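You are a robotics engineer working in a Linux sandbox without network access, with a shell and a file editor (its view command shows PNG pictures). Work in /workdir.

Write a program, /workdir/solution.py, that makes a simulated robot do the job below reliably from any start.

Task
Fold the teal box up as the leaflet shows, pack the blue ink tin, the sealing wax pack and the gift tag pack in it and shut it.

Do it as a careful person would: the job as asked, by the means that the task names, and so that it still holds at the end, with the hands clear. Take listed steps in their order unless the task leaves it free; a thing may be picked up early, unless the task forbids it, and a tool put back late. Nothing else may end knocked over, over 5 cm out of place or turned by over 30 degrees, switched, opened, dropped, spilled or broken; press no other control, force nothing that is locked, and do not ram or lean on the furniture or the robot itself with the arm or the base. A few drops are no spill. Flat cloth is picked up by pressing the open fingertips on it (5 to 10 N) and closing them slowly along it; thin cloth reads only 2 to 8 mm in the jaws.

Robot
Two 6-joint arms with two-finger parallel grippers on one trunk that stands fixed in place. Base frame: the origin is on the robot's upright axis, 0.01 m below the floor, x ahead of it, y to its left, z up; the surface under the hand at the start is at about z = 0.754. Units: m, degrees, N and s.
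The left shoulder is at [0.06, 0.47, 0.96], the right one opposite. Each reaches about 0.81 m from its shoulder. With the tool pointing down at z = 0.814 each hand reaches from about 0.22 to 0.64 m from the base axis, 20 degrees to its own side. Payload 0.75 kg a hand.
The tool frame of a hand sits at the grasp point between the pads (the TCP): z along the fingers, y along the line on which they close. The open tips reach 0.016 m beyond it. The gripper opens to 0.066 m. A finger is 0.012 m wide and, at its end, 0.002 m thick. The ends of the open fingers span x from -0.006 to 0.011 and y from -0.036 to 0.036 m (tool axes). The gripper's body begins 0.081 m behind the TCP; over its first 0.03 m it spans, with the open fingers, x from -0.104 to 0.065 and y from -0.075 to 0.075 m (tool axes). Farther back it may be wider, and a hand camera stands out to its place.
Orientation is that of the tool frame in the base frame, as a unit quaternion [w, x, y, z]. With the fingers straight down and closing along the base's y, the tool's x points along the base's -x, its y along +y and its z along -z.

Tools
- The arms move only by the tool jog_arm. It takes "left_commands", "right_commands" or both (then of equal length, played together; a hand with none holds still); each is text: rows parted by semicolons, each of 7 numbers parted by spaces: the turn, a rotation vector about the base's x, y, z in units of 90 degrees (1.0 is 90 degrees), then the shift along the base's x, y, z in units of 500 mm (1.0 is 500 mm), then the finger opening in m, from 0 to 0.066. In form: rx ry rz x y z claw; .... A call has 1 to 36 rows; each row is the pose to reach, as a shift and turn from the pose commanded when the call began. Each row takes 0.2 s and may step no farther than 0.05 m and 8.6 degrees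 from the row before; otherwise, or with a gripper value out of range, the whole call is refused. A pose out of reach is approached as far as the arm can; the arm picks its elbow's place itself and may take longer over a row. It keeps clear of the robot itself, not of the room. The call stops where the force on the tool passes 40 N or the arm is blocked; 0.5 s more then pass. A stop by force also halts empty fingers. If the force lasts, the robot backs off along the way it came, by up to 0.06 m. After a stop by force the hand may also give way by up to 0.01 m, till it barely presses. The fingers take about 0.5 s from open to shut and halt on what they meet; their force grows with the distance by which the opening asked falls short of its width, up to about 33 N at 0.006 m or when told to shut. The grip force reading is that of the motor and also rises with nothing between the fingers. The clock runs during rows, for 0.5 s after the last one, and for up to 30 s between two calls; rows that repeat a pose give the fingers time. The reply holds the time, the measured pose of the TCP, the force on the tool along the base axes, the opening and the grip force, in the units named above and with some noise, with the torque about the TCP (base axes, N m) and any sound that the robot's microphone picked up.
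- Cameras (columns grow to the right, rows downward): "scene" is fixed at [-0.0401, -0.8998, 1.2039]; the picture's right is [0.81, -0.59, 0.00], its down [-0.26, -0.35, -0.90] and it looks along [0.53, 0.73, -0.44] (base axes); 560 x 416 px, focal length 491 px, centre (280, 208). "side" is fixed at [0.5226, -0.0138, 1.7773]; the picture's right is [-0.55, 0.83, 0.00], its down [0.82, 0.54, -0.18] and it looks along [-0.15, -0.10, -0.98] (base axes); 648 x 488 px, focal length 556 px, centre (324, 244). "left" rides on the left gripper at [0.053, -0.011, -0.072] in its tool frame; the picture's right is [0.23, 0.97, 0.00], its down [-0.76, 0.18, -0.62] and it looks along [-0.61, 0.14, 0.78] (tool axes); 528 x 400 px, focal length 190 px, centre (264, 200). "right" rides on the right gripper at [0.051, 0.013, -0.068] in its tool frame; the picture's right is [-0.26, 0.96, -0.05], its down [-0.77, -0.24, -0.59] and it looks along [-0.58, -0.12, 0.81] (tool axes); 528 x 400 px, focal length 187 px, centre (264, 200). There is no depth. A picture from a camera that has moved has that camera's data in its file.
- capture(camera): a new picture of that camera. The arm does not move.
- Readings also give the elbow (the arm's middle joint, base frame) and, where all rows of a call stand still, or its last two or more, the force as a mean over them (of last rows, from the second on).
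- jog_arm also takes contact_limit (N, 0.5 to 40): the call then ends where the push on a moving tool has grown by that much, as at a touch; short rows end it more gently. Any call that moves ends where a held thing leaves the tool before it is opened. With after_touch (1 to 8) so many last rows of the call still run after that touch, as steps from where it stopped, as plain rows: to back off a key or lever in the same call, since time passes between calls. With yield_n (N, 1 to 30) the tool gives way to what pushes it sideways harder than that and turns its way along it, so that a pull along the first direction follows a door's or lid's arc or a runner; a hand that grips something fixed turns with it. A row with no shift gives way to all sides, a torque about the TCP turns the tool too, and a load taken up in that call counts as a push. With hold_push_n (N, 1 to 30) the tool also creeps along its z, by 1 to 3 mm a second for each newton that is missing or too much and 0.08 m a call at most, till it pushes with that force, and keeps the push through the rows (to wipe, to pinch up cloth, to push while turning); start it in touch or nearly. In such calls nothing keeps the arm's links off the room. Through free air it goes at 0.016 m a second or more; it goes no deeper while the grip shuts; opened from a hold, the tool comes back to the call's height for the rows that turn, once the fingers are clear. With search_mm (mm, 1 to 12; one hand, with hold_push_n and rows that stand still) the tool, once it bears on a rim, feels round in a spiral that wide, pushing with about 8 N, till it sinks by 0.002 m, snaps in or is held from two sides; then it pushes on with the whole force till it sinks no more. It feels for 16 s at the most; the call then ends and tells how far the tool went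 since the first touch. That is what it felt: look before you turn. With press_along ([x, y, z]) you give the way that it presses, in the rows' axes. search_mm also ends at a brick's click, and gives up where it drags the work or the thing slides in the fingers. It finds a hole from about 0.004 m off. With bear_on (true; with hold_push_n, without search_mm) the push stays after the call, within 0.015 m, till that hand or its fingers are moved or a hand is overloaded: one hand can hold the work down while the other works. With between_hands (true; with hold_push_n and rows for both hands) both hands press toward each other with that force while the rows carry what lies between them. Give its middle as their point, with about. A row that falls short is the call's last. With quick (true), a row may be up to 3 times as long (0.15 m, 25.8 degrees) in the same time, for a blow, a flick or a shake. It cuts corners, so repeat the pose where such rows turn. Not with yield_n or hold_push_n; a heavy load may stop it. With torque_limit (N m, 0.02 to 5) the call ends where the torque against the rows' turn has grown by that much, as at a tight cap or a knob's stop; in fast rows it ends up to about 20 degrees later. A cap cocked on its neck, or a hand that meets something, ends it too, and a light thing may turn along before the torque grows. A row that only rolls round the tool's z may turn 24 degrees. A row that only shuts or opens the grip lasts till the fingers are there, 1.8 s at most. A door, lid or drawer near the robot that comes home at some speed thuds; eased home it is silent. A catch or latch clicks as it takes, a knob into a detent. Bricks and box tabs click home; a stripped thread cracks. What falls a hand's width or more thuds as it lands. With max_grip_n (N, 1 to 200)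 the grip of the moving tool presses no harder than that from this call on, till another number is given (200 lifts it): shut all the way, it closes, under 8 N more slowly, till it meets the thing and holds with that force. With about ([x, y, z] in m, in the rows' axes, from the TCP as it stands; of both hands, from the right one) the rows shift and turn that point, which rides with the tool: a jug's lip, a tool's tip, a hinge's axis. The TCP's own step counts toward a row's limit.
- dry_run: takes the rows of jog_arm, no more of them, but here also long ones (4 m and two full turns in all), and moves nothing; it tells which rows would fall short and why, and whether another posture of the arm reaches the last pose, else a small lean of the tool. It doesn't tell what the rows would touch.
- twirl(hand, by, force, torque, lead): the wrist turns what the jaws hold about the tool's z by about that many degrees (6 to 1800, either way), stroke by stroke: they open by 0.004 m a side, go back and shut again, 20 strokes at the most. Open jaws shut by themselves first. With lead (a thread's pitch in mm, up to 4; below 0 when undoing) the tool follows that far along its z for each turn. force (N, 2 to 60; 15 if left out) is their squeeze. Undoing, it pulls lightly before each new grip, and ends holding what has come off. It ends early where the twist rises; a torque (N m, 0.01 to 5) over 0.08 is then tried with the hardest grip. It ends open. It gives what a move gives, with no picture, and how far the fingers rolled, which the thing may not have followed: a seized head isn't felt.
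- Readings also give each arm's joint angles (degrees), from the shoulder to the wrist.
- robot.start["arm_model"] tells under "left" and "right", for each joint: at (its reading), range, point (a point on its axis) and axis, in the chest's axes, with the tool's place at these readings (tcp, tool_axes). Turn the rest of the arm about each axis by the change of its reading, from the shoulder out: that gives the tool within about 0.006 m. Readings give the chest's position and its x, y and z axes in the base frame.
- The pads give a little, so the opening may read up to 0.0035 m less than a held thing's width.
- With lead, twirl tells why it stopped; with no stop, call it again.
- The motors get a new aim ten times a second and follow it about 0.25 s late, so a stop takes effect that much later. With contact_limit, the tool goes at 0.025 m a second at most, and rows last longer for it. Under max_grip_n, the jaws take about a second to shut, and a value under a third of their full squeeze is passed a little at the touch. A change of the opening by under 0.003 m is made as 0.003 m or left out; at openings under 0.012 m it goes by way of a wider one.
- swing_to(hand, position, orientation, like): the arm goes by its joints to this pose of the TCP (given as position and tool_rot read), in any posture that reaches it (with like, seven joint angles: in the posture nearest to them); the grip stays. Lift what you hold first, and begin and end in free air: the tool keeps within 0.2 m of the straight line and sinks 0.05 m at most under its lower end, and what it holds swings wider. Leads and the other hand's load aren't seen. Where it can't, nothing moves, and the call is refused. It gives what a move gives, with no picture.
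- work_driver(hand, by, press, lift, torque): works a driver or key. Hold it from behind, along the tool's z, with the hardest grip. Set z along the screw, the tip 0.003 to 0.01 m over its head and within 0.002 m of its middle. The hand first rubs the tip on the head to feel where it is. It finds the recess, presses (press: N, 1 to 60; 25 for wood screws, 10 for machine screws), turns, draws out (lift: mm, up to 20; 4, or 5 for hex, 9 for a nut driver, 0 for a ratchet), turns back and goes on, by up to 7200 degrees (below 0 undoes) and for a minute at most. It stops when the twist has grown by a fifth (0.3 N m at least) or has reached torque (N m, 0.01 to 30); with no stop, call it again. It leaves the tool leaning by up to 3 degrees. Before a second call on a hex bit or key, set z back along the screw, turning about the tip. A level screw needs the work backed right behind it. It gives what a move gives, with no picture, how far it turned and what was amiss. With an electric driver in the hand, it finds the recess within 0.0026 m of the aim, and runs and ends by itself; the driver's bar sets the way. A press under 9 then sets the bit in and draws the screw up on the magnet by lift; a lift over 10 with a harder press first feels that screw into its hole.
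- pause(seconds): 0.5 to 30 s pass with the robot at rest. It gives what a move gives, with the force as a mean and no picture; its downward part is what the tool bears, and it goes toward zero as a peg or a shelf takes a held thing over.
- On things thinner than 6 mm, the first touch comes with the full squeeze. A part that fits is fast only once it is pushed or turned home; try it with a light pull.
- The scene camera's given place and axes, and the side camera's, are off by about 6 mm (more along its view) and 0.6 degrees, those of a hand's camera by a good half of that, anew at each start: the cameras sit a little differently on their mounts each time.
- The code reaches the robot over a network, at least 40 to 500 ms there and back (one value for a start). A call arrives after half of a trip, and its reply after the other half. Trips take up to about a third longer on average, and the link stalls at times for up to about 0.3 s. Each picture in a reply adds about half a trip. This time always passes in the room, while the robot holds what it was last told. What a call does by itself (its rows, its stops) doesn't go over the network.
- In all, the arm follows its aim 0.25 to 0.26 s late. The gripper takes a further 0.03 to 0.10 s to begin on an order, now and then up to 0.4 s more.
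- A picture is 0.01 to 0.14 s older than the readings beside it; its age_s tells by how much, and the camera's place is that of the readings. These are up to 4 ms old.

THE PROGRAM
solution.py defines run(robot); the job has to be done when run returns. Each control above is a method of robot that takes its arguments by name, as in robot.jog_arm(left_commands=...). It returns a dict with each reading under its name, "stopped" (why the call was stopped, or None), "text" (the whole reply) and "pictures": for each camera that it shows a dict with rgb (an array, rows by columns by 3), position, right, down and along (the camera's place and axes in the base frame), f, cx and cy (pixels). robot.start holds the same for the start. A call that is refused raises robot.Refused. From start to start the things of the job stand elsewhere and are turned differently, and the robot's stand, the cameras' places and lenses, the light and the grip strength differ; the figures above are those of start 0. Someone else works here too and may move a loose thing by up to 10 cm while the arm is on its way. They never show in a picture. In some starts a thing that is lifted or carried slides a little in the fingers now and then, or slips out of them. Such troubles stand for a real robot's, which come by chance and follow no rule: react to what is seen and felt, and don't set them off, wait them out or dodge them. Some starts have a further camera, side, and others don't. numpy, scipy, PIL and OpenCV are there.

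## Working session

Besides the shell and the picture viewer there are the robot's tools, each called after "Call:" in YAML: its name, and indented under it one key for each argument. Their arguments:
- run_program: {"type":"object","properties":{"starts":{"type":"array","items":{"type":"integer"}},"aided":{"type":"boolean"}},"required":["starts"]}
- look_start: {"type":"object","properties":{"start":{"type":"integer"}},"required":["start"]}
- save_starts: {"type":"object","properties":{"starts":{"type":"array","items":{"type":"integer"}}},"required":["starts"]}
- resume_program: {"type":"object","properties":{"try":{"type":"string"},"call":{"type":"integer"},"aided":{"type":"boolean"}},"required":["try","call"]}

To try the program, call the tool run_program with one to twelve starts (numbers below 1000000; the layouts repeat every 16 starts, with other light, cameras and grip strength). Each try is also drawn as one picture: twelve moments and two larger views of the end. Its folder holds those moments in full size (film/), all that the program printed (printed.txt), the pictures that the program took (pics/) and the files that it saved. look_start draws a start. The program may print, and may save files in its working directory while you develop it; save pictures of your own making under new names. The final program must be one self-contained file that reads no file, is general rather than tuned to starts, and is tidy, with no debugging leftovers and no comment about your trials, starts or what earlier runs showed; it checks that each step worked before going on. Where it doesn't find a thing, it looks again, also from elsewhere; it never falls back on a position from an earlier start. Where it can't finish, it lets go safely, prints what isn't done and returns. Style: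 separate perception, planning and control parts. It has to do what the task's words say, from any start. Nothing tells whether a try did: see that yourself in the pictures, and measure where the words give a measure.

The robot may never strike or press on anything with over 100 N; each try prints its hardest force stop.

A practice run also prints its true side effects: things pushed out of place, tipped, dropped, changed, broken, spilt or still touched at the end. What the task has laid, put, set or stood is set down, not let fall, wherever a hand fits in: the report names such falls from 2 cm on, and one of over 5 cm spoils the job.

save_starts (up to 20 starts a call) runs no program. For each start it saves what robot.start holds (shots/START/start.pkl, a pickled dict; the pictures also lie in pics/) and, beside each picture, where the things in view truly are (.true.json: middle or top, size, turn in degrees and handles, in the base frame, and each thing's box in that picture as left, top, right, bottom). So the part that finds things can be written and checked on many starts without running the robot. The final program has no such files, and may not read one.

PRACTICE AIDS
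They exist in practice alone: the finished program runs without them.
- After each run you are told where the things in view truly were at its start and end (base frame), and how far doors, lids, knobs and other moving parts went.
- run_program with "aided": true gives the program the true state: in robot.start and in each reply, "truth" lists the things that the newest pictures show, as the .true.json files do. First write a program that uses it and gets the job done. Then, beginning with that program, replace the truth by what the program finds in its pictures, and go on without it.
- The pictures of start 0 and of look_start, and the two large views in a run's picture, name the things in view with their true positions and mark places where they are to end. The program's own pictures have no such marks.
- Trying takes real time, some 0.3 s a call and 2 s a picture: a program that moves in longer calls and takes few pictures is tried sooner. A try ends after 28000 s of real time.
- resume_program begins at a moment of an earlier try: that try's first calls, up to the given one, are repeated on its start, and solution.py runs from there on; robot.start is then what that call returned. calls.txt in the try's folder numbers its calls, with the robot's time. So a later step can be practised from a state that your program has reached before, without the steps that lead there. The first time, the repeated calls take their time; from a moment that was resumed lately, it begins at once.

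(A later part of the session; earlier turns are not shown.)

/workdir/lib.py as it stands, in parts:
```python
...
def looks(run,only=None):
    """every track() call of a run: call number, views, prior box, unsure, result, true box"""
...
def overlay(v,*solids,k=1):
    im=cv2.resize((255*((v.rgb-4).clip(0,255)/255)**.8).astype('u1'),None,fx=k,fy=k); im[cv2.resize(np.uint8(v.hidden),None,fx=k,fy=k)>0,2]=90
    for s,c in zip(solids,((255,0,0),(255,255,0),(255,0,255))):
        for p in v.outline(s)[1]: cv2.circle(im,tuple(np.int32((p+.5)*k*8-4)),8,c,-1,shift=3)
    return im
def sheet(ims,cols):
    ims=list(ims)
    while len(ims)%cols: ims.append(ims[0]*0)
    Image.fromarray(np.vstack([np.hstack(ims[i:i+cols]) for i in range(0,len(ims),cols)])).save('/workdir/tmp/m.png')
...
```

View /workdir/tmp/m.png

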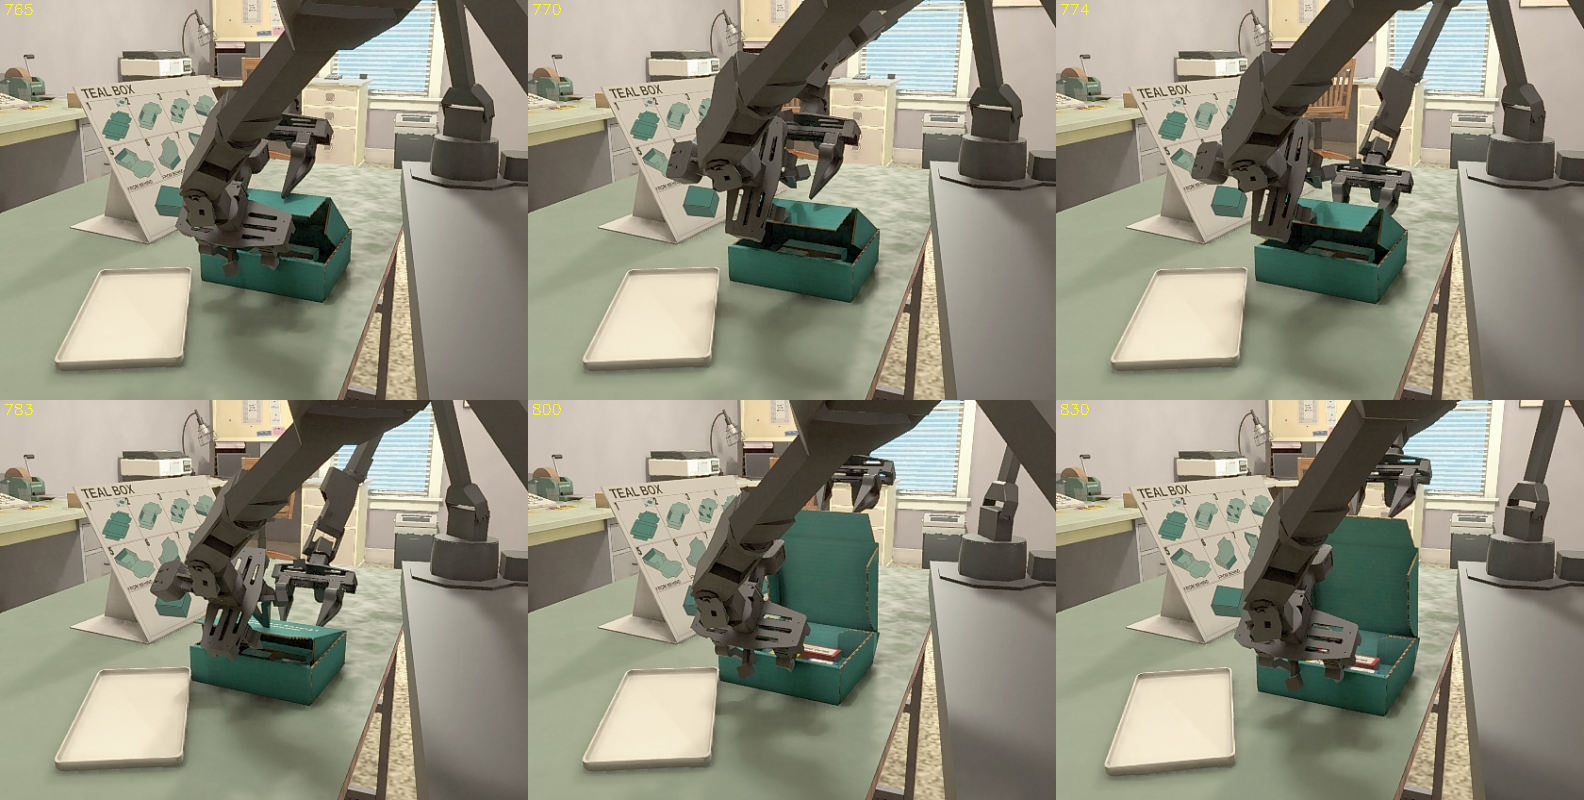

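```bash
cd /workdir && sed -n 15,110p src/b_blank.py; cat src/b_hand.py | sed -n 5,49p; cat tmp/tk.py; sed -n 80,110p lib.py
```

```text
        self.outline = np.array(outline, float)
        # x runs from the crease into the flat panel, y along the crease
        self.crease = pose(turn(EZ, heading), vec(*crease, CARD / 2) * MM)
        self.to_crease = inverse(self.crease)

    def folded(self, angle):
        return self.crease @ pose(turn(EY, -angle)) @ self.to_crease


def both_halves(half):
    return half + [(-x, y) for x, y in half[::-1]]


def make_panels():
    panels = {
        "floor": Panel(None, (0, 0), 0, 0, both_halves([(94, -81.6), (94, 81.6)])),
        "front wall": Panel("floor", (0, 81.6), 90, 52.9, both_halves([(94, 81.6), (94, 134.5)])),
        "wall top": Panel("front wall", (0, 134.5), 90, 6.8,
                          both_halves([(91, 134.5), (91, 141.3)])),
        "inner wall": Panel("wall top", (0, 141.3), 90, 50.5,
                            both_halves([(90.8, 141.3), (87.5, 191.8)])),
        "back wall": Panel("floor", (0, -81.6), -90, 53.6,
                           both_halves([(93.5, -135.2), (93.5, -81.6)])),
        "lid": Panel("back wall", (0, -135.2), -90, 153,
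                     both_halves([(89.3, -288.2), (89.3, -135.2)])),
        "lid flap": Panel("lid", (0, -288.2), -90, 43.8, both_halves([(73, -332), (83, -288.2)])),
    }
    ear = np.array([(96.8, 78.3), (145, 78.3), (144, 120), (135, 137.9), (96.8, 137.9)])
    wall = np.array([(94, -78.3), (146.5, -78.3), (146.5, 78.3), (94, 78.3)])
    wing = np.array([(89.3, -280), (133.5, -263), (133.5, -190), (129, -179), (120, -164),
                     (107, -149), (94, -140.5), (89.3, -139)])
    for side, s in (("far", 1), ("near", -1)):
        heading = 90 - 90 * s
        panels[side + " side"] = Panel("floor", (94 * s, 0), heading, 52.5, (wall * (s, 1))[::s])
        panels[side + " wing"] = Panel("lid", (89.3 * s, -222), heading, 44.2, (wing * (s, 1))[::s])
        for end, e in (("front", 1), ("back", -1)):
            panels[f"{side} {end} ear"] = Panel(side + " side", (121 * s, 78.3 * e), 90 * e, 59.6,
                                                (ear * (s, e))[::s * e])
    return panels


PANELS = make_panels()
NAMES = list(PANELS)
FRONT, BACK = ("front wall", "wall top", "inner wall"), ("back wall", "lid", "lid flap")
TAB = np.array([(35, 191.8), (68, 191.8), (65, 194.8), (38, 194.8)])
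SLOT = np.array([(33.7, 72.6), (69.2, 72.6), (69.2, 77), (33.7, 77)])


class Sheet:
    """The flat blank as points along its edges, and as a map of the panels (1 px = 1 mm)."""

    ORIGIN = vec(160, 340)

    def __init__(self):
        pieces = [(k, panel.outline) for k, panel in enumerate(PANELS.values())]
        pieces += [(NAMES.index(name), (outline * (s, 1))[::s])
                   for name, outline in (("inner wall", TAB), ("floor", SLOT)) for s in (1, -1)]
        self.map = np.full((550, 320), 255, np.uint8)
        for k, outline in pieces:
            cv2.fillConvexPoly(self.map, np.int32(np.round(outline + self.ORIGIN)), k)
        rows = [(piece, k, *middle, *half) for piece, (k, outline) in enumerate(pieces)
                for a, b in zip(outline, np.roll(outline, -1, 0)) for middle, half in cut(a, b, 7)]
        rows = np.array(rows * 2)
        count = len(rows) // 2
        self.parts = [np.flatnonzero(rows[:, 0] == piece) for piece in range(len(pieces))]
        self.panel = rows[:, 1].astype(int)
        self.points = np.c_[rows[:, 2:4], np.repeat([0, CARD], count)] * MM
        self.halves = np.c_[rows[:, 4:6], np.zeros(2 * count)] * MM
        outward = np.cross(self.halves, EZ)
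        self.outward = outward / np.linalg.norm(outward, axis=1, keepdims=True)
        self.lower_cut = np.flatnonzero(self.at(self.points + 2 * MM * self.outward)[:count] == 255)
        self.upper_cut = self.lower_cut + count

    def at(self, points):
        """Which panel lies at these flat coordinates (m)."""
        cell = np.clip(np.round(points[..., :2] / MM + self.ORIGIN), 0, (319, 549)).astype(int)
        return self.map[cell[..., 1], cell[..., 0]]


SHEET = Sheet()


class Box(Solid):
    """Where the blank is, and how far each crease is folded (degrees)."""

    def __init__(self, frame, angles=None):
        self.frame = frame
        self.angles = {**dict.fromkeys(NAMES[1:], 0.0), **(angles or {})}
        self.place = {"floor": frame}     # takes a panel's flat coordinates to the base frame
        for name, angle in self.angles.items():
            self.place[name] = self.place[PANELS[name].parent] @ PANELS[name].folded(angle)
        self.places = np.array(list(self.place.values()))
        super().__init__(self.turned(SHEET.points) + self.places[SHEET.panel, :3, 3],
                         self.turned(SHEET.halves), SHEET.parts)

    @property
# ======================================================================================

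OPEN = 0.066
TIP = shift(vec(3.6, 0, 16) * MM)     # the middle between the fingertips
FINGER_END = np.array([[(-1.3, 0.1, 16), (8.7, 0.2, 16), (8.4, 2, 16), (-1.3, 2, 16)],
                       [(-15.4, 4, -24), (19.5, 3.3, -24), (16.6, 19.3, -24), (-15, 19, -24)]]) * MM
FINGER_MIDDLE = np.array([FINGER_END[1], block((-28, 28), (4, 24), (-40, -40))[0] * MM])
FINGER_ROOT = block((-28, 28), (4, 24), (-72, -40)) * MM
HAND_BODY = Solid.of([block(*limits) * MM for limits in (
    ((-18, 18), (-73, 73), (-98, -72)),        # rail
    ((18, 62), (-24, 24), (-100, -68)),        # camera
    ((-110, -38), (-25, 25), (-140, -95)),     # bracket
    ((-38, 38), (-38, 38), (-235, -95)))], 0.02)
SHELF = Solid.of([block((-0.1, 0.165), (-0.7, 0.7), (0.765, 0.822))], 0.02)     # of the trunk


class Fingers:
    """Both fingers, or parts of them, at any opening."""

    def __init__(self, prisms, step):
        self.shut = Solid.of([prism * (1, side, 1) for side in (1, -1) for prism in prisms], step)

    def at(self, width):
        shift = np.sign(self.shut.points) * EY * width / 2
        return Solid(self.shut.points + shift, self.shut.halves, self.shut.parts)


FINGERS = Fingers([FINGER_END, FINGER_MIDDLE, FINGER_ROOT], 0.015)
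FINGER_ENDS = Fingers([FINGER_END], 0.002)


class HandPoints:
    """Points on the edges of a whole hand, or only on its corners."""

    def __init__(self, corners_only):
        solids = HAND_BODY, FINGERS.shut
        keep = ~np.vstack([solid.halves for solid in solids]).any(1) | (not corners_only)
        self.shut = np.vstack([solid.points for solid in solids])[keep] - TIP[:3, 3]
        self.spread = np.vstack([0 * HAND_BODY.points, np.sign(FINGERS.shut.points) * EY / 2])[keep]

    def at(self, mark):
        return apply(mark.tip, self.shut + np.asarray(mark.width)[..., None, None] * self.spread)


HAND_CORNERS, HAND_EDGES = HandPoints(True), HandPoints(False)
from lib import *
for run in sys.argv[1:]:
    run=run.replace('_','_start'); J=state(run,14); P=list(tucks(J.box,J.hands))
    p,m,l=choose(P,J.room,displacements(J.box,J.room)); F=m@J.box.frame
    print(run,'%.0f'%(l*1000),(J.box.frame[:2,3]*1000).round(),'->',(F[:2,3]*1000).round(),round(bearing(F[:2,0])),why(p,J.room,m),[round(J.box.angles[k]) for k in BACK])
    sts=[pickle.load(open(f,'rb')) for f in sorted(glob.glob(f'/workdir/runs/*_{run.split("_")[1]}/state_*_*.pkl')) if f.split('/')[-2]<=run]
    st=[s for s in sts if s['k']==k][-1]; z=pickle.load(open('/workdir/shots/0/start.pkl','rb'))
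    J=Job(types.SimpleNamespace(start=z))
    for a,d,e in zip(J.hands.arms,st['arms'],st['eyes']): a.__dict__.update(d); a.goal=Mark(*a.goal); J.eyes[a].__dict__.update(e)
    J.box=Box(*st['box']); J.room=Room.__new__(Room); J.room.__dict__.update(st['room']); J.packs={n:p and Pack(n,*p) for n,p in st['packs'].items()}
    J.room.first_seen={n:Pack(n,*p) for n,p in st['room']['first_seen'].items()}; J.room.note([p for p in J.packs.values() if p])
    return J
def why(plan,room,m=np.eye(4)):
    l,arm,mk=plan.tightest(room,m); i=[k for k,mv in enumerate(plan.script) if mk in mv.marks][0]; mk=mk.moved(m); q=arm.loaded_joints(mk); pts=HAND_CORNERS.at(mk)
    c=dict(trunk=(HAND_CORNERS.at(Mark(arm.kin.forward(q)@TIP,mk.width))[...,::2]-TRUNK).max(-1).min(),sh=np.linalg.norm((pts-arm.kin.shoulder)[:,:2],axis=1).min()-.12,room=room.clearance(pts).min(),reach=REACH-np.linalg.norm(wrist_offset(arm,mk.tip)),joint=.004*(np.minimum(q-arm.kin.low,arm.kin.high-q).min()-2),wrist=.002*(q[4]-STRAIGHT_WRIST))
    return '%.0f %s move %d %s (hands %.0f)'%(l*1000,arm.name[0],i,min(c,key=c.get),plan.limit*1000)
```

```bash
cd /workdir && W=150 ./seg 076 42 'back wall'; W=150 ./seg 076 42 'flap'; W=150 ./seg 076 33 'front ear'
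```

```text
== fold the back wall up: [r2 25 -> 430 -180 0] [r9 25] 599 glimpse 0.77 moved 1 12 0 err -3 0 0.0
 603 met 0.77 moved 0 12 0 err -3 -1 -0.2
 [r2 25 -> 430 -180 -0] [r9 25] 605 nwing=93 | box 2 1 0 | r e 0 -1 0 w2 g27 F 0 0 3
 606 | box -25 -57 -1 | r e 0 1 0 w2 g26 F 5 5 -4
 607 | box -25 -57 -1 | r e 1 -1 0 w30 g0 F 0 0 -4
 611 met 0.61 moved 0 2 0 err -2 0 -0.6
 [r2 24] 613 glimpse 0.28 moved -8 -13 0 err -10 -13 -0.5 LF 59/31
 617 met 0.73 moved 0 0 0 err -2 0 -0.9 BW -1/0 lid 1/0 LF 25/31
 [r2 25] 620 LF=31 fwing=96 | box 5 1 1 | l e 2 -4 7 w2 g26 F 2 -4 14
 621 | box 5 1 1 | r e 7 -40 17 w0 g19 F -4 -20 32
 623 | box 5 1 1 | r e 0 0 1 w0 g20 F -5 -5 -2
 624 LF=33 | box 5 1 1 | r e 1 0 0 w30 g0 F 0 1 -4
 625 | box 5 2 1 | l e 1 1 0 w22 g0 F 5 -6 -2
 630 met 0.70 moved 3 1 0 err -1 0 -0.8 BW -1/0 lid 0/0 LF 25/33
 [r2 25] 632 glimpse 0.77 moved 5 17 0 err 4 16 -1.1 LF 25/33
 636 met 0.72 moved 0 0 0 err -2 0 -0.6 BW -1/0 lid 0/0 LF 25/33
 [r2 25] 639 | box 4 1 1 | l e 2 -3 6 w2 g26 F 5 -5 14
 ! 640 stopped in row 5 (right hand): the force on the tool passed its limit at 43 N 
 650 met 0.71 moved 2 1 2 err -4 0 0.2 BW -1/0 lid 0/0 LF 25/33
 [r2 25] 653 glimpse 0.74 moved 10 23 -1 err 6 23 -0.9 LF 25/33
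 657 met 0.68 moved 3 0 -1 err -1 0 -1.0 BW -1/0 lid 1/0 LF 25/33
 [r2 25] 660 NS=91 | box 4 1 1 | l e 1 -3 7 w2 g26 F 3 -1 15
 661 | box 3 1 1 | r e 8 -39 16 w0 g21 F -1 -19 28
 663 | box 3 1 1 | r e -1 0 -1 w0 g20 F -7 -7 -2
 664 | box 3 1 1 | r e 0 0 0 w30 g0 F 0 1 -3
 665 | box 3 2 1 | l e 2 0 0 w22 g0 F 6 -6 -4
 670 met 0.66 moved 2 2 0 err -1 0 -1.1 BW -1/0 lid 1/0 LF 25/33

FAILED the back wall doesn't stay folded
== fold the lid's flap: [r6 25] 551 glimpse 0.83 moved -1 0 0 err -2 0 -0.1
 560 met 0.81 moved -1 7 0 err -3 -1 -0.1 LF 17/15
 [r6 25] 562 glimpse 0.88 moved 2 0 0 err -1 -1 -0.1
 571 met 0.63 moved -1 7 0 err -6 -5 0.3 LF 41/24
 [r6 25] 573 glimpse 0.46 moved 8 0 0 err 2 -6 -0.0 LF 41/24
 ! 574 stopped in row 10 (right hand): the force on the tool passed its limit at 42 N 
 583 met 0.60 moved 1 1 0 err -5 -4 0.3 LF 37/24
 [r6 25] 585 glimpse 0.46 moved 7 0 0 err 2 -4 -0.1 LF 37/24
 592 met 0.53 moved -1 17 1 err -7 -6 0.5 LF 47/31
 596 met 0.53 moved 2 11 0 err -3 -13 -0.1 LF 59/31
MARK call 597 t 1168.7
== fold the far front ear in: 237 met 0.80 moved 0 -1 0 err -1 1 0.1 FFE -10/-9
 [l8 25 -> 310 -60 5] [r24 25] 239 glimpse 0.80 moved 1 0 0 err 0 1 0.0
 247 met 0.91 moved 1 0 0 err 0 0 0.2
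 [l8 25] 249 glimpse 0.80 moved 0 0 0 err 0 1 0.1
 261 met 0.83 moved 1 0 0 err 0 1 0.2 FFE 84/84
MARK call 262 t 597.2
== fold the near front ear in: 267 met 0.68 moved -1 0 0 err -1 1 0.2 NFE 96/-5
MARK call 268 t 608.0
```

```bash
cd /workdir && sed -n 1,300p src/d_perception.py
```

```text
# ======================================================================================
# Perception
# ======================================================================================

def camera_pose(picture):
    axes = np.array([picture["right"], picture["down"], picture["along"]]).T
    return pose(Rotation.from_matrix(axes).as_matrix(), picture["position"])


def sample(image, pixels):
    """Values at an (n, m, 2) array of pixel positions; NaN outside the picture."""
    return cv2.remap(image, pixels.astype(np.float32), None, cv2.INTER_LINEAR,
                     borderValue=(np.nan,) * 3)


class View:
    """A picture and the place that it was taken from."""

    NEAR = 0.015

    def __init__(self, picture):
        self.rgb = cv2.GaussianBlur(picture["rgb"].astype(np.float32), (0, 0), 0.7) + 4
        self.hue = self.rgb / self.rgb.sum(2, keepdims=True)
        self.teal = 1 - 3 * self.hue[..., 0]
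        self.focal, self.centre = picture["f"], vec(picture["cx"], picture["cy"]) - 0.5
        self.pose = camera_pose(picture)
        self.hidden = np.zeros(self.teal.shape, bool)
        self.field = None      # 1 on the thing sought, -1 or less beside it, NaN where hidden

    def hide(self, solid):
        self.hidden |= cv2.dilate(self.paint(solid), np.ones((11, 11), np.uint8)) > 0

    def seek(self, image, beside, on):
        """Look for a thing by its value in this image, and by that of its background."""
        field = np.clip(2 * (image - beside) / (on - beside) - 1, -2, 1)
        self.field = np.where(self.hidden, np.nan, field).astype(np.float32)

    def project(self, points):
        local = (points - self.pose[:3, 3]) @ self.pose[:3, :3]
        return self.centre + self.focal * local[..., :2] / np.maximum(local[..., 2:], 1e-3)

    def ahead(self, points):
        return (points - self.pose[:3, 3]) @ self.pose[:3, 2] > self.NEAR

    def on_level(self, pixels, z):
        """Where the rays through these pixels meet that height."""
        rays = np.c_[(pixels - self.centre) / self.focal, np.ones(len(pixels))]
        rays = rays @ self.pose[:3, :3].T
        return self.pose[:3, 3] + rays * (z - self.pose[2, 3]) / np.minimum(rays[:, 2:], -1e-3)

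    def paint(self, solid, scale=1):
        """The pixels where the solid would show its colour."""
        def corners(points):
            return np.int32(((self.project(points) + 0.5) * scale - 0.5) * 8)
        mask = np.zeros(np.multiply(self.teal.shape, scale), np.uint8)
        pixels, ahead = corners(solid.points), self.ahead(solid.points)
        for part in solid.parts:
            if ahead[part].sum() > 2:
                cv2.fillConvexPoly(mask, cv2.convexHull(pixels[part[ahead[part]]]), 1, shift=3)
        quads = solid.blemishes(self.pose[:3, 3])
        for quad in corners(quads[self.ahead(quads).all(1)]):
            cv2.fillConvexPoly(mask, quad, 0, shift=3)
        return mask

    def overlap(self, solid):
        return np.nansum(self.field[self.paint(solid) > 0])

    def outline(self, solid):
        """The solid's points that lie on an edge in the picture, and the outward normals there."""
        pixels = self.project(solid.points)
        along = self.project(solid.points + solid.halves) - pixels
        normals = along[:, ::-1] * (1, -1) / (np.linalg.norm(along, axis=1, keepdims=True) + 1e-9)
        probes = (np.array([pixels - 0.7 * normals, pixels + 0.7 * normals]) + 0.5) * 3 - 0.5
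        inner, outer = cv2.remap(self.paint(solid, 3), probes.astype(np.float32), None,
                                 cv2.INTER_NEAREST, borderMode=cv2.BORDER_REPLICATE).astype(int)
        seen = np.isfinite(sample(self.field, pixels[None])[0]) & self.ahead(solid.points)
        index = np.flatnonzero((inner != outer) & seen)
        return index, pixels[index], (normals * (inner - outer)[:, None])[index]

    def match(self, solid, reach):
        """Search along the normals: point numbers, edge pixels, normals, and which were found."""
        index, pixels, normals = self.outline(solid)
        if not len(index):
            return index, pixels, normals, np.zeros(0, bool)
        steps = np.arange(-reach - 2, reach + 2.1, 0.5)
        values = sample(self.field, pixels[:, None] + normals[:, None] * steps[:, None])
        drop, steps = np.nan_to_num(values[:, :-4] - values[:, 4:], nan=-1), steps[2:-2]
        before, here, after = drop[:, :-2], drop[:, 1:-1], drop[:, 2:]
        peaks = np.where((here >= before) & (here > after) & (np.minimum(before, after) > 0),
                         np.minimum(here, 1), 0)
        best = np.arange(len(index)), np.argmax(peaks / (1 + (steps[1:-1] / reach) ** 2), 1)
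        a, b, c = before[best], here[best], after[best]
        offsets = steps[1:-1][best[1]] + 0.25 * (a - c) / np.minimum(a - 2 * b + c, -1e-6)
        return index, pixels + normals * offsets[:, None], normals, peaks[best] > 0.4


def fit_edges(views, model, spread, reaches):
    """The parameters that lay a model's edges on those in the pictures.

    model(x) returns the solid, and may set the views' poses. spread is how far each parameter is
    likely to be from zero. Also returns, for each view, the share of the edges that were met.
    """
    x = np.zeros(len(spread))
    for reach in reaches:
        solid = model(x)
        matches = [view.match(solid, reach) for view in views]
        found = np.concatenate([match[3] for match in matches])
        miss = edge_misses(views, solid, matches)
        slopes = np.array([edge_misses(views, model(x + 0.01 * step), matches) - miss
                           for step in np.diag(spread)]) / 0.01
        change = np.zeros(len(x))
        for _ in range(10):
            weighted = slopes * 0.1 * found / ((reach / 5) ** 2 + (miss + change @ slopes) ** 2)
            change = -np.linalg.solve(weighted @ slopes.T + np.eye(len(x)),
                                      weighted @ miss + x / spread)
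        x = x + change * spread
    met = found & (np.abs(edge_misses(views, model(x), matches)) < 1.5)
    ends = np.cumsum([len(match[0]) for match in matches])[:-1]
    return x, np.array([part.sum() / (len(part) + 5) for part in np.split(met, ends)])


def edge_misses(views, solid, matches):
    return np.concatenate([((view.project(solid.points[index]) - pixels) * normals).sum(1)
                           for view, (index, pixels, normals, _) in zip(views, matches)])


def climb(score, steps, halvings):
    """The parameters with the best score near zero, by ever finer steps in each."""
    x, best = np.zeros(len(steps)), score(np.zeros(len(steps)))
    for k in range(halvings + 1):
        moves = np.vstack([np.diag(steps), -np.diag(steps)]) / 2 ** k
        for _ in range(12):
            last = best
            for move in moves:
                value = score(x + move)
                if value > best:
                    x, best = x + move, value
            if best == last:
                break
    return x


class Grid:
    """The table as a picture from above: rows along x, columns along y."""

    STEP, CORNER, SHAPE = 0.004, vec(0.05, -0.8), (200, 375)

    @classmethod
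    def points(cls, z):
        xy = np.indices(cls.SHAPE).transpose(1, 2, 0) * cls.STEP + cls.CORNER
        return np.dstack([xy, np.full(cls.SHAPE, z)])

    @classmethod
    def of(cls, view, image, z):
        points = cls.points(z)
        image = np.where(view.hidden, np.nan, image).astype(np.float32)
        return sample(image, np.where(view.ahead(points)[..., None], view.project(points), -9))

    @classmethod
    def cells(cls, points):
        cell = np.round((points[..., :2] - cls.CORNER) / cls.STEP).astype(int)
        return tuple(np.moveaxis(np.clip(cell, 0, np.subtract(cls.SHAPE, 1)), -1, 0))

    @classmethod
    def tops(cls, solid):
        """The z of the highest part of the solid over each cell; 0 beside it."""
        tops = np.zeros(cls.SHAPE, np.float32)
        cells, z = np.int32(cls.cells(solid.points)).T[:, ::-1], solid.points[:, 2]
        terraces = [(top, part[z[part] > top - 0.03]) for part in solid.parts
                    for top in np.arange(z[part].max(), z[part].min() - MM, -0.03)]
        for top, part in sorted(terraces, key=lambda terrace: terrace[0]):
            cv2.fillConvexPoly(tops, cv2.convexHull(cells[part]), top)
        return tops

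    @classmethod
    def distances(cls, mask):
        """How far each cell is from the marked ones; negative among them."""
        outside, inside = (cv2.distanceTransform(np.uint8(m), cv2.DIST_L2, 5).clip(0.5, 999)
                           for m in (~mask, mask))
        return (outside - inside) * cls.STEP


def disc(radius):
    return cv2.getStructuringElement(cv2.MORPH_ELLIPSE, (2 * radius + 1,) * 2)


def quantile(maps, share):
    """For each cell, over those maps that show it."""
    ordered = np.sort(maps, 0)
    rank = np.ceil((np.isfinite(ordered).sum(0) - 1).clip(0) * share - 0.49).astype(int)
    return np.take_along_axis(ordered, rank[None], 0)[0]


def spot(evidence, thing, yaws, band):
    """The thing, moved to where the evidence best fills a band (cells) inside its outline."""
    points, best, found = Grid.points(thing.frame[2, 3]), 0.55, None
    evidence = np.clip(np.nan_to_num(evidence), -1, 1).astype(np.float32)
    size = int(np.linalg.norm(thing.points - thing.frame[:3, 3], axis=1).max() / Grid.STEP) + 5
    for yaw in yaws:
        inside = np.float32(Grid.tops(thing.moved(level_pose(*points[size, size], yaw))) > 0)
        inside = inside[:2 * size + 1, :2 * size + 1]
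        on = inside - cv2.erode(inside, np.ones((3, 3)), iterations=band)
        off = cv2.dilate(inside, disc(4)) - on
        fit = cv2.filter2D(evidence, -1, on / on.sum() - off / off.sum(),
                           borderType=cv2.BORDER_REPLICATE)
        if fit.max() > best:
            best = fit.max()
            found = thing.moved(level_pose(*points.reshape(-1, 3)[fit.argmax()], yaw))
    return found


def spot_box(views, box):
    maps = [np.clip((Grid.of(view, view.teal, box.frame[2, 3]) - 0.15) / 0.08, -1, 1)
            for view in views]
    return spot(np.nansum(maps, 0), box, range(-75, 76, 3), 99)


class Eye:
    """The camera on one hand."""

    SPREAD = np.r_[[2] * 6, [0.005] * 3, [0.006] * 2, [0.006] * 3]

    def __init__(self, arm, picture):
        self.arm = arm
        self.given = inverse(arm.tool) @ camera_pose(picture)
        self.offset, self.twist = np.zeros(3), np.zeros(3)     # by which the given mount is off
        self.table, self.card = 0.0, 0.3                      # their tealness in this camera

    def mount(self):
        return TIP @ pose(rot(self.twist)) @ shift(self.offset - TIP[:3, 3]) @ self.given

    def view(self, picture):
        view = View(picture)
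        view.eye, view.opening = self, self.arm.opening
        view.q = self.arm.kin.inverse(view.pose @ inverse(self.given))
        return self.prepare(view)

    def prepare(self, view):
        view.pose, view.hidden = self.mount(), np.zeros_like(view.hidden)
        view.hide(FINGERS.at(view.opening))
        self.locate(view)
        view.hide(SHELF)
        view.seek(view.teal, self.table, self.card)
        return view

    def locate(self, view):
        view.pose = self.arm.true_tool(view.q) @ self.mount()

    def find_fingers(self, views):
        """Correct the mount by where the open fingers stand in the pictures."""
        view, fingers = views[0], FINGER_ENDS.at(views[0].opening)
        light = np.percentile([v.rgb.mean(2) for v in views], 70, axis=0)
        view.pose = self.given
        on = view.paint(fingers) > 0
        ends = fingers.points[fingers.points[:, 2] > -0.008]
        near = view.paint(Solid(ends, None, [np.arange(len(ends))]))
        view.hidden = cv2.dilate(near, np.ones((31, 31), np.uint8)) == 0
        view.seek(light, np.percentile(light[~on & ~view.hidden], 40), np.median(light[on]))

        def model(x):
            return fingers.placed(shift(-x))
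        self.offset = fit_edges([view], model, vec(5, 5, 5) * MM, (10, 6, 4, 2, 2))[0]

    def learn_colours(self, views, box):
        kernel, card, table = np.ones((9, 9), np.uint8), [], []
        for view in views:
            mask = view.paint(box)
            rim = cv2.dilate(mask, kernel, iterations=2) > cv2.dilate(mask, kernel)
            card += [view.teal[(cv2.erode(mask, kernel) > 0) & ~view.hidden]]
            table += [view.teal[rim & ~view.hidden]]
        self.card, self.table = np.median(np.concatenate(card)), np.median(np.concatenate(table))


def calibrate(eyes, views, rough):
    """Fit both arms' errors and the flat blank's place to pictures of it from many postures."""
    def model(x):
        for eye, errors in zip(eyes, x[4:].reshape(len(eyes), -1)):
            eye.arm.calibration, eye.twist = errors[:11], errors[11:]
        for view in views:
            view.eye.locate(view)
        return rough.moved(rough.frame @ level_pose(*x[:4]))

    for eye in eyes:
        eye.find_fingers([view for view in views if view.eye is eye])
    for view in views:
        view.eye.prepare(view)
    rough = slide_to_fit(views[::3], rough)
    for eye in eyes:
        eye.learn_colours([view for view in views if view.eye is eye], rough)
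    for view in views:
        view.eye.prepare(view)
    spread = np.r_[0.03, 0.03, 0.01, 5, np.tile(Eye.SPREAD, len(eyes))]
    x, met = fit_edges(views, model, spread, (30, 22, 15, 10, 6, 3, 2, 2))
    box = model(x)
    for eye in eyes:
        eye.learn_colours([view for view in views if view.eye is eye], box)
    return box, met
```

```bash
cd /workdir && cat > ov.py <<'E'
"""ov.py COLS RUN:call,call ... overlays (red = result, yellow = truth)"""
from lib import *
ims=[]
for a in sys.argv[2:]:
    run,ns=a.split(':')
    for n,views,prior,unsure,res,true in looks(run.replace('_','_start'),[int(x) for x in ns.split(',')]):
        ims+=[overlay(v,res,true) for v in views[:2]]
sheet(ims,int(sys.argv[1]))
E
./py ov.py 4 076_42:571,592,596 076_33:267
```

```text
(no output)
```

View /workdir/tmp/m.png

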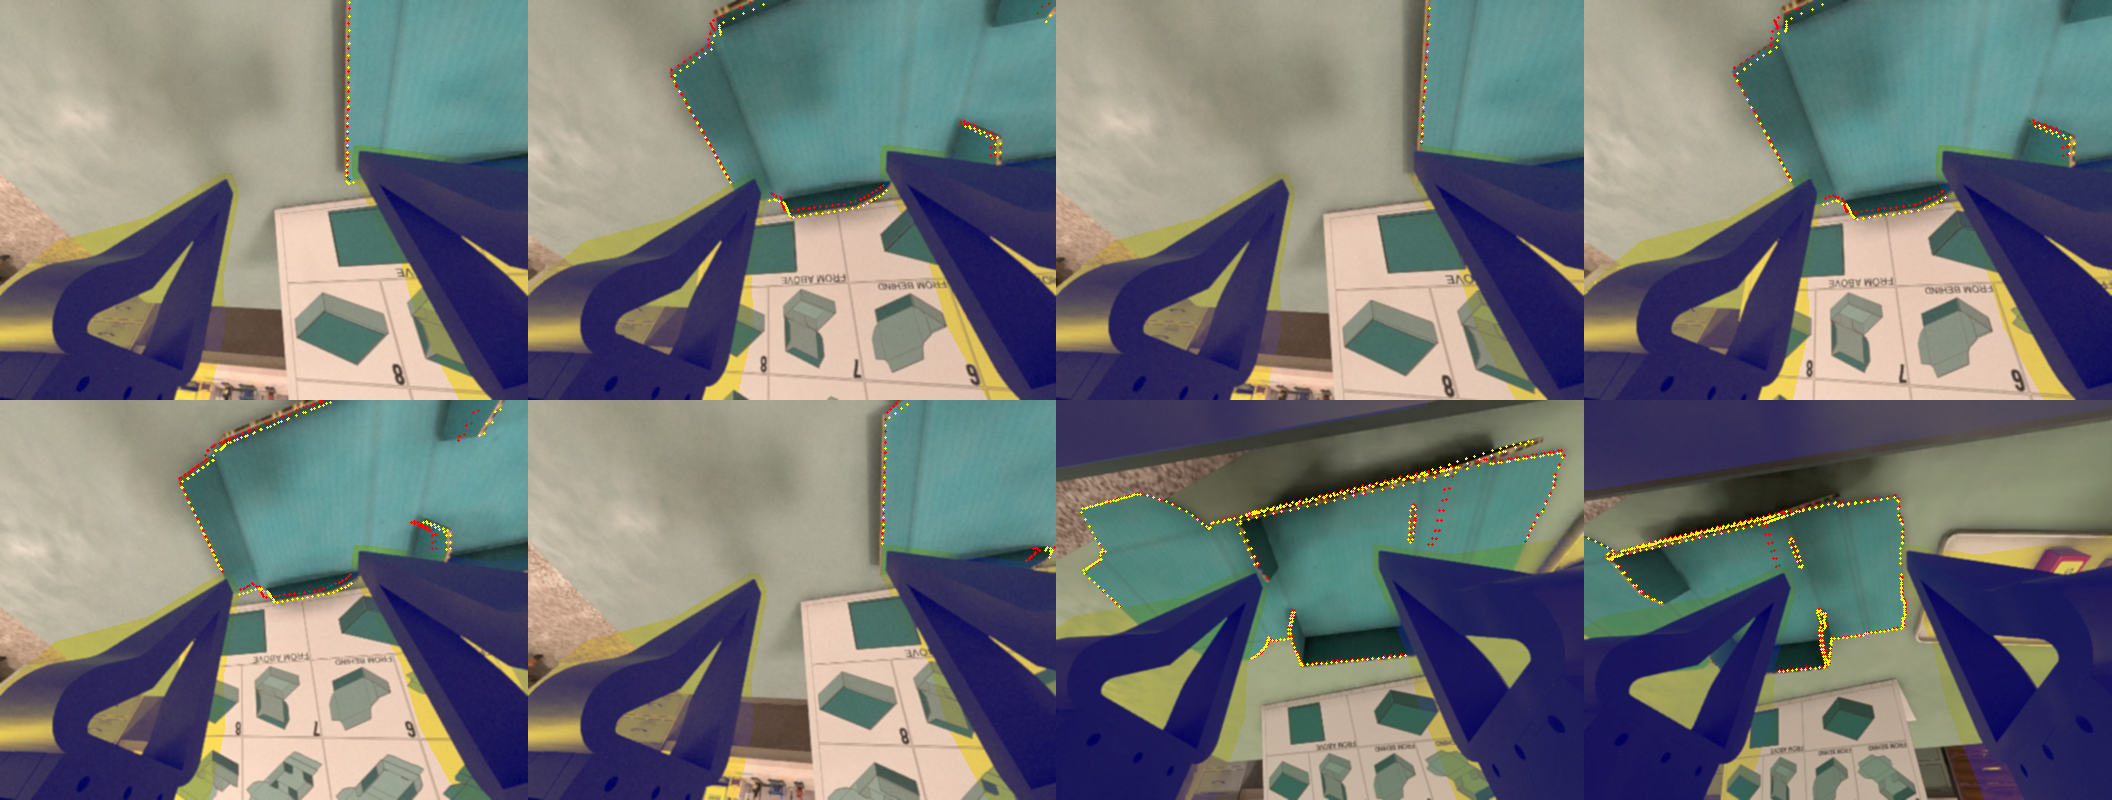

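```bash
cd /workdir && sed -n 300,421p src/d_perception.py; sed -n 110,175p src/b_blank.py; cat retrack.py
```

```text
def slide_to_fit(views, box):
    def moved(x):
        return box.moved(box.frame @ level_pose(x[0], x[1], 0, x[2]))
    return moved(climb(lambda x: overlap(views, moved(x)), (0.016, 0.016, 6), 3))


def overlap(views, solid):
    return sum(view.overlap(solid) for view in views)


def sweep(name, low, high):
    return [{name: angle} for angle in np.arange(low, high + 1, 3)]


def track(views, box, guesses, anywhere=False):
    """The box as these pictures show it, and the share of its edges that were met.

    Each guess gives angles for the creases that may have changed much.
    """
    def refold(box):
        return max(map(box.folded, guesses), key=partial(overlap, views))

    def refine(box):
        def model(x):
            angles = {name: box.angles[name] + change for name, change in zip(names, x[3:])}
            return Box(box.frame @ level_pose(x[0], x[1], 0, x[2]), {**box.angles, **angles})
        x, met = fit_edges(views, model, np.r_[0.01, 0.01, 3, [3] * len(names)], (8, 5, 3, 2))
        return model(x), met.mean()

    parents = {PANELS[name].parent for name in guesses[0]}
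    names = [name for name in box.angles
             if name in guesses[0] or name in parents or PANELS[name].parent in guesses[0]]
    firsts = [box, slide_to_fit(views, box), anywhere and spot_box(views, box)]
    return max((refine(refold(slide_to_fit(views, refold(first)))) for first in firsts if first),
               key=lambda fit: fit[1])


def seek_pack(view, name):
    """A pack is known by its coloured edges."""
    tint = np.where(view.hidden, 1, view.hue @ PACKS[name].tint)
    view.seek(cv2.morphologyEx(tint, cv2.MORPH_TOPHAT, disc(10)), 0.02, 0.12)


def spot_pack(views, name, room):
    """A pack's rough place on the table, or None."""
    points, maps = Grid.points(room.z + 0.019), []
    for view in views:
        seek_pack(view, name)
        ray = view.pose[:3, 3] - points
        steep = np.hypot(ray[..., 0], ray[..., 1]) < 0.9 * ray[..., 2]
        maps.append(np.where(steep, Grid.of(view, view.field, room.z + 0.019), np.nan))
    evidence = np.where(room.to_edge > -0.03, np.nan_to_num(quantile(maps, 0.7), nan=-1), -1)
    return spot(evidence, Pack(name, shift((room.z + 0.003) * EZ), PACKS[name].size),
                range(0, 180, 5), 2)


def measure_pack(views, rough, size_known=False):
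    """A spotted pack's exact place and size, and the share of its edges that were met."""
    def model(x):
        return Pack(rough.name, rough.frame @ level_pose(*x[:4]), rough.size + x[4:])
    for view in views:
        seek_pack(view, rough.name)
    unsure = 0.01 * MM if size_known else MM
    spread = np.r_[0.01, 0.01, 2 * unsure, 8, vec(5, 4, 1) * unsure]
    x, met = fit_edges(views, model, spread, (12, 8, 5, 3, 2))
    return model(x), met.max()


class Room:
    """Maps of the table: where it ends, and what stands on it."""

    SLOPE = polar(1, 35)      # the one tall thing near the work is the leaflet, which leans back
    TRAY, PACK = 0.014, 0.023

    def __init__(self, views, box):
        self.z = box.frame[2, 3]
        self.free = self.bare_table(views, box)
        hull = cv2.convexHull(cv2.findNonZero(np.uint8(self.free)))
        self.to_edge = -Grid.distances(cv2.fillConvexPoly(np.uint8(self.free), hull, 1) > 0)
        self.first_seen = {}
        self.note([])

    def bare_table(self, views, box):
        """The cells round the blank that have the table's colour in most views."""
        to_blank = Grid.distances(Grid.tops(box) > 0)
        rim, maps = (to_blank > 0.008) & (to_blank < 0.025), []
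        for eye in {view.eye for view in views}:
            seen = np.array([[Grid.of(view, image, self.z)
                              for image in (view.hue @ vec(-1, 1, 0), np.log(view.rgb[..., 1]))]
                             for view in views if view.eye is eye])
            maps += list(seen - np.nanmedian(seen[..., rim], (0, 2))[:, None, None])
        green, light = quantile(maps, 0.7)
        free = (green > -0.02) & (green < 0.04) & (light > -0.6) | (to_blank < 0.008)
        free = cv2.morphologyEx(cv2.medianBlur(np.uint8(free), 5), cv2.MORPH_OPEN, disc(3))
        patches = cv2.connectedComponents(free)[1]
        return patches == patches[Grid.cells(box.frame[:3, 3])]

    def note(self, packs):
        """What the packs first lie on is their tray; all other things count as tall."""
        def distances(group):
            return Grid.distances(sum(map(Grid.tops, group), np.zeros(Grid.SHAPE)) > 0)
        self.first_seen = {**{pack.name: pack for pack in packs}, **self.first_seen}
        self.to_packs = distances(packs)
        taken, by_packs = ~self.free & (self.to_edge > 0), distances(self.first_seen.values()) < 0.09
        self.to_tray = Grid.distances(taken & by_packs)
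        self.to_tall = Grid.distances(~self.free & ~by_packs & (np.cumsum(self.free, 0) > 15))

    def clearance(self, points, low_things=True):
        """How far these points are from the things on the table."""
        cells, height = Grid.cells(points), points[..., 2] - self.z
        clear = self.SLOPE[0] * self.to_tall[cells] + self.SLOPE[1] * height
        if low_things:
            for beside, top in ((self.to_tray, self.TRAY), (self.to_packs, self.PACK)):
                clear = np.minimum(clear, np.maximum(beside[cells], 2 * (height - top)))
        return clear

    def tops(self):
        tall = -self.to_tall * self.SLOPE[0] / self.SLOPE[1]
        low = self.PACK * (np.minimum(self.to_tray, self.to_packs) < 0)
        return self.z + np.maximum(tall.clip(0, 0.3), low)
    @property
    def ajar(self):
        return 180 - self.angles["back wall"] - self.angles["lid"]

    def turned(self, vectors):
        return np.einsum("nij,nj->ni", self.places[SHEET.panel, :3, :3], vectors)

    def folded(self, angles):
        return Box(self.frame, {**self.angles, **angles})

    def moved(self, frame):
        return Box(frame, self.angles)

    def crease(self, name):
        """The frame of a panel's crease, fixed to the panel's parent."""
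        return self.place[PANELS[name].parent] @ PANELS[name].crease

    def hides(self, points, eye):
        """Whether card lies between each of these points and the eye."""
        local = (np.vstack([points, eye]) - self.places[:, None, :3, 3]) @ self.places[:, :3, :3]
        start, ray = local[:, :-1], local[:, -1:] - local[:, :-1]
        way = (CARD / 2 * MM - start[..., 2]) / (ray[..., 2] + 1e-9)
        met = SHEET.at(start + way[..., None] * ray) == np.arange(len(NAMES))[:, None]
        return (met & (way > 0.003) & (way < 1)).any(0)

    def blemishes(self, eye):
        """The cut edges and slots in sight from there, as quadrangles: they are not teal."""
        low, high = self.points[SHEET.lower_cut], self.points[SHEET.upper_cut]
        half = self.halves[SHEET.lower_cut]
        facing = (self.turned(SHEET.outward)[SHEET.lower_cut] * (eye - low)).sum(1) > 0
        quads = np.stack([low - half, low + half, high + half, high - half], 1)[facing]
        if self.angles["front wall"] < 80:
            slots = [apply(self.frame, np.c_[SLOT * (s, 1), [CARD] * 4] * MM) for s in (1, -1)]
            quads = np.vstack([quads, slots])
        return quads[~self.hides(quads.mean(1), eye)]


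class Kind:
    """A thing to pack: its usual size, the hue of its edges, and where in the box it goes.

    With a heel it is set down one long edge first, which brings the wrist nearer to the shoulder.
    """

    def __init__(self, size, tint, slot, heel=0):
        self.size, self.tint, self.heel = vec(*size) * MM, vec(*tint), heel
        self.slot = level_pose(slot[0] * MM, slot[1] * MM, CARD * MM, slot[2])


PACKS = {"blue ink tin": Kind((70, 48, 18), (0, -1.6, 1.6), (-35, 17, 90)),
         "sealing wax pack": Kind((98, 30, 18), (1, -1, 0), (10, -52, 0), 20),
         "gift tag pack": Kind((80, 45, 18), (0, 1, -1), (35, 17, 90))}


class Pack(Solid):
    """One of the things to pack. Its frame lies in its bottom, with x along its length."""

    def __init__(self, name, frame, size):
        self.name, self.frame, self.size = name, frame, size
        super().__init__(apply(frame, BRICK.points * size), (BRICK.halves * size) @ frame[:3, :3].T,
                         BRICK.parts)

    def moved(self, frame):
        return Pack(self.name, frame, self.size)


BRICK = Solid.of([block((-0.5, 0.5), (-0.5, 0.5), (0, 1))], 0.08)
"""retrack.py RUN...: redo every look with the present code; print those that are off"""
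from lib import *
E=[]
for run in sys.argv[1:]:
  for n,views,old,unsure,new,true in looks(run):
    old=old.folded({k:a for k,a in true.angles.items() if k not in unsure[0] and abs(old.angles[k]-a)>12})
    b,met=track(views,old,unsure); e=inverse(true.frame)@b.frame
    E.append((run,n,met,*(e[:2,3]*1000),bearing(e[:2,0]),max([b.angles[k]-true.angles[k] for k in unsure[0]] or [0],key=abs),list(unsure[0])))
  m=np.median([e[3:5] for e in E if e[0]==run],0); R=[e for e in E if e[0]==run]
  print(run,'n',len(R),'bias',m,'met',np.percentile([e[2] for e in R],[0,25,50]))
  for e in R:
    if np.hypot(*(e[3:5]-m))>2.5 or abs(e[6])>4 or e[2]<.45: print('   %d met %.2f err %.0f %.0f %.1f ang %.0f'%e[1:7],e[7])
```

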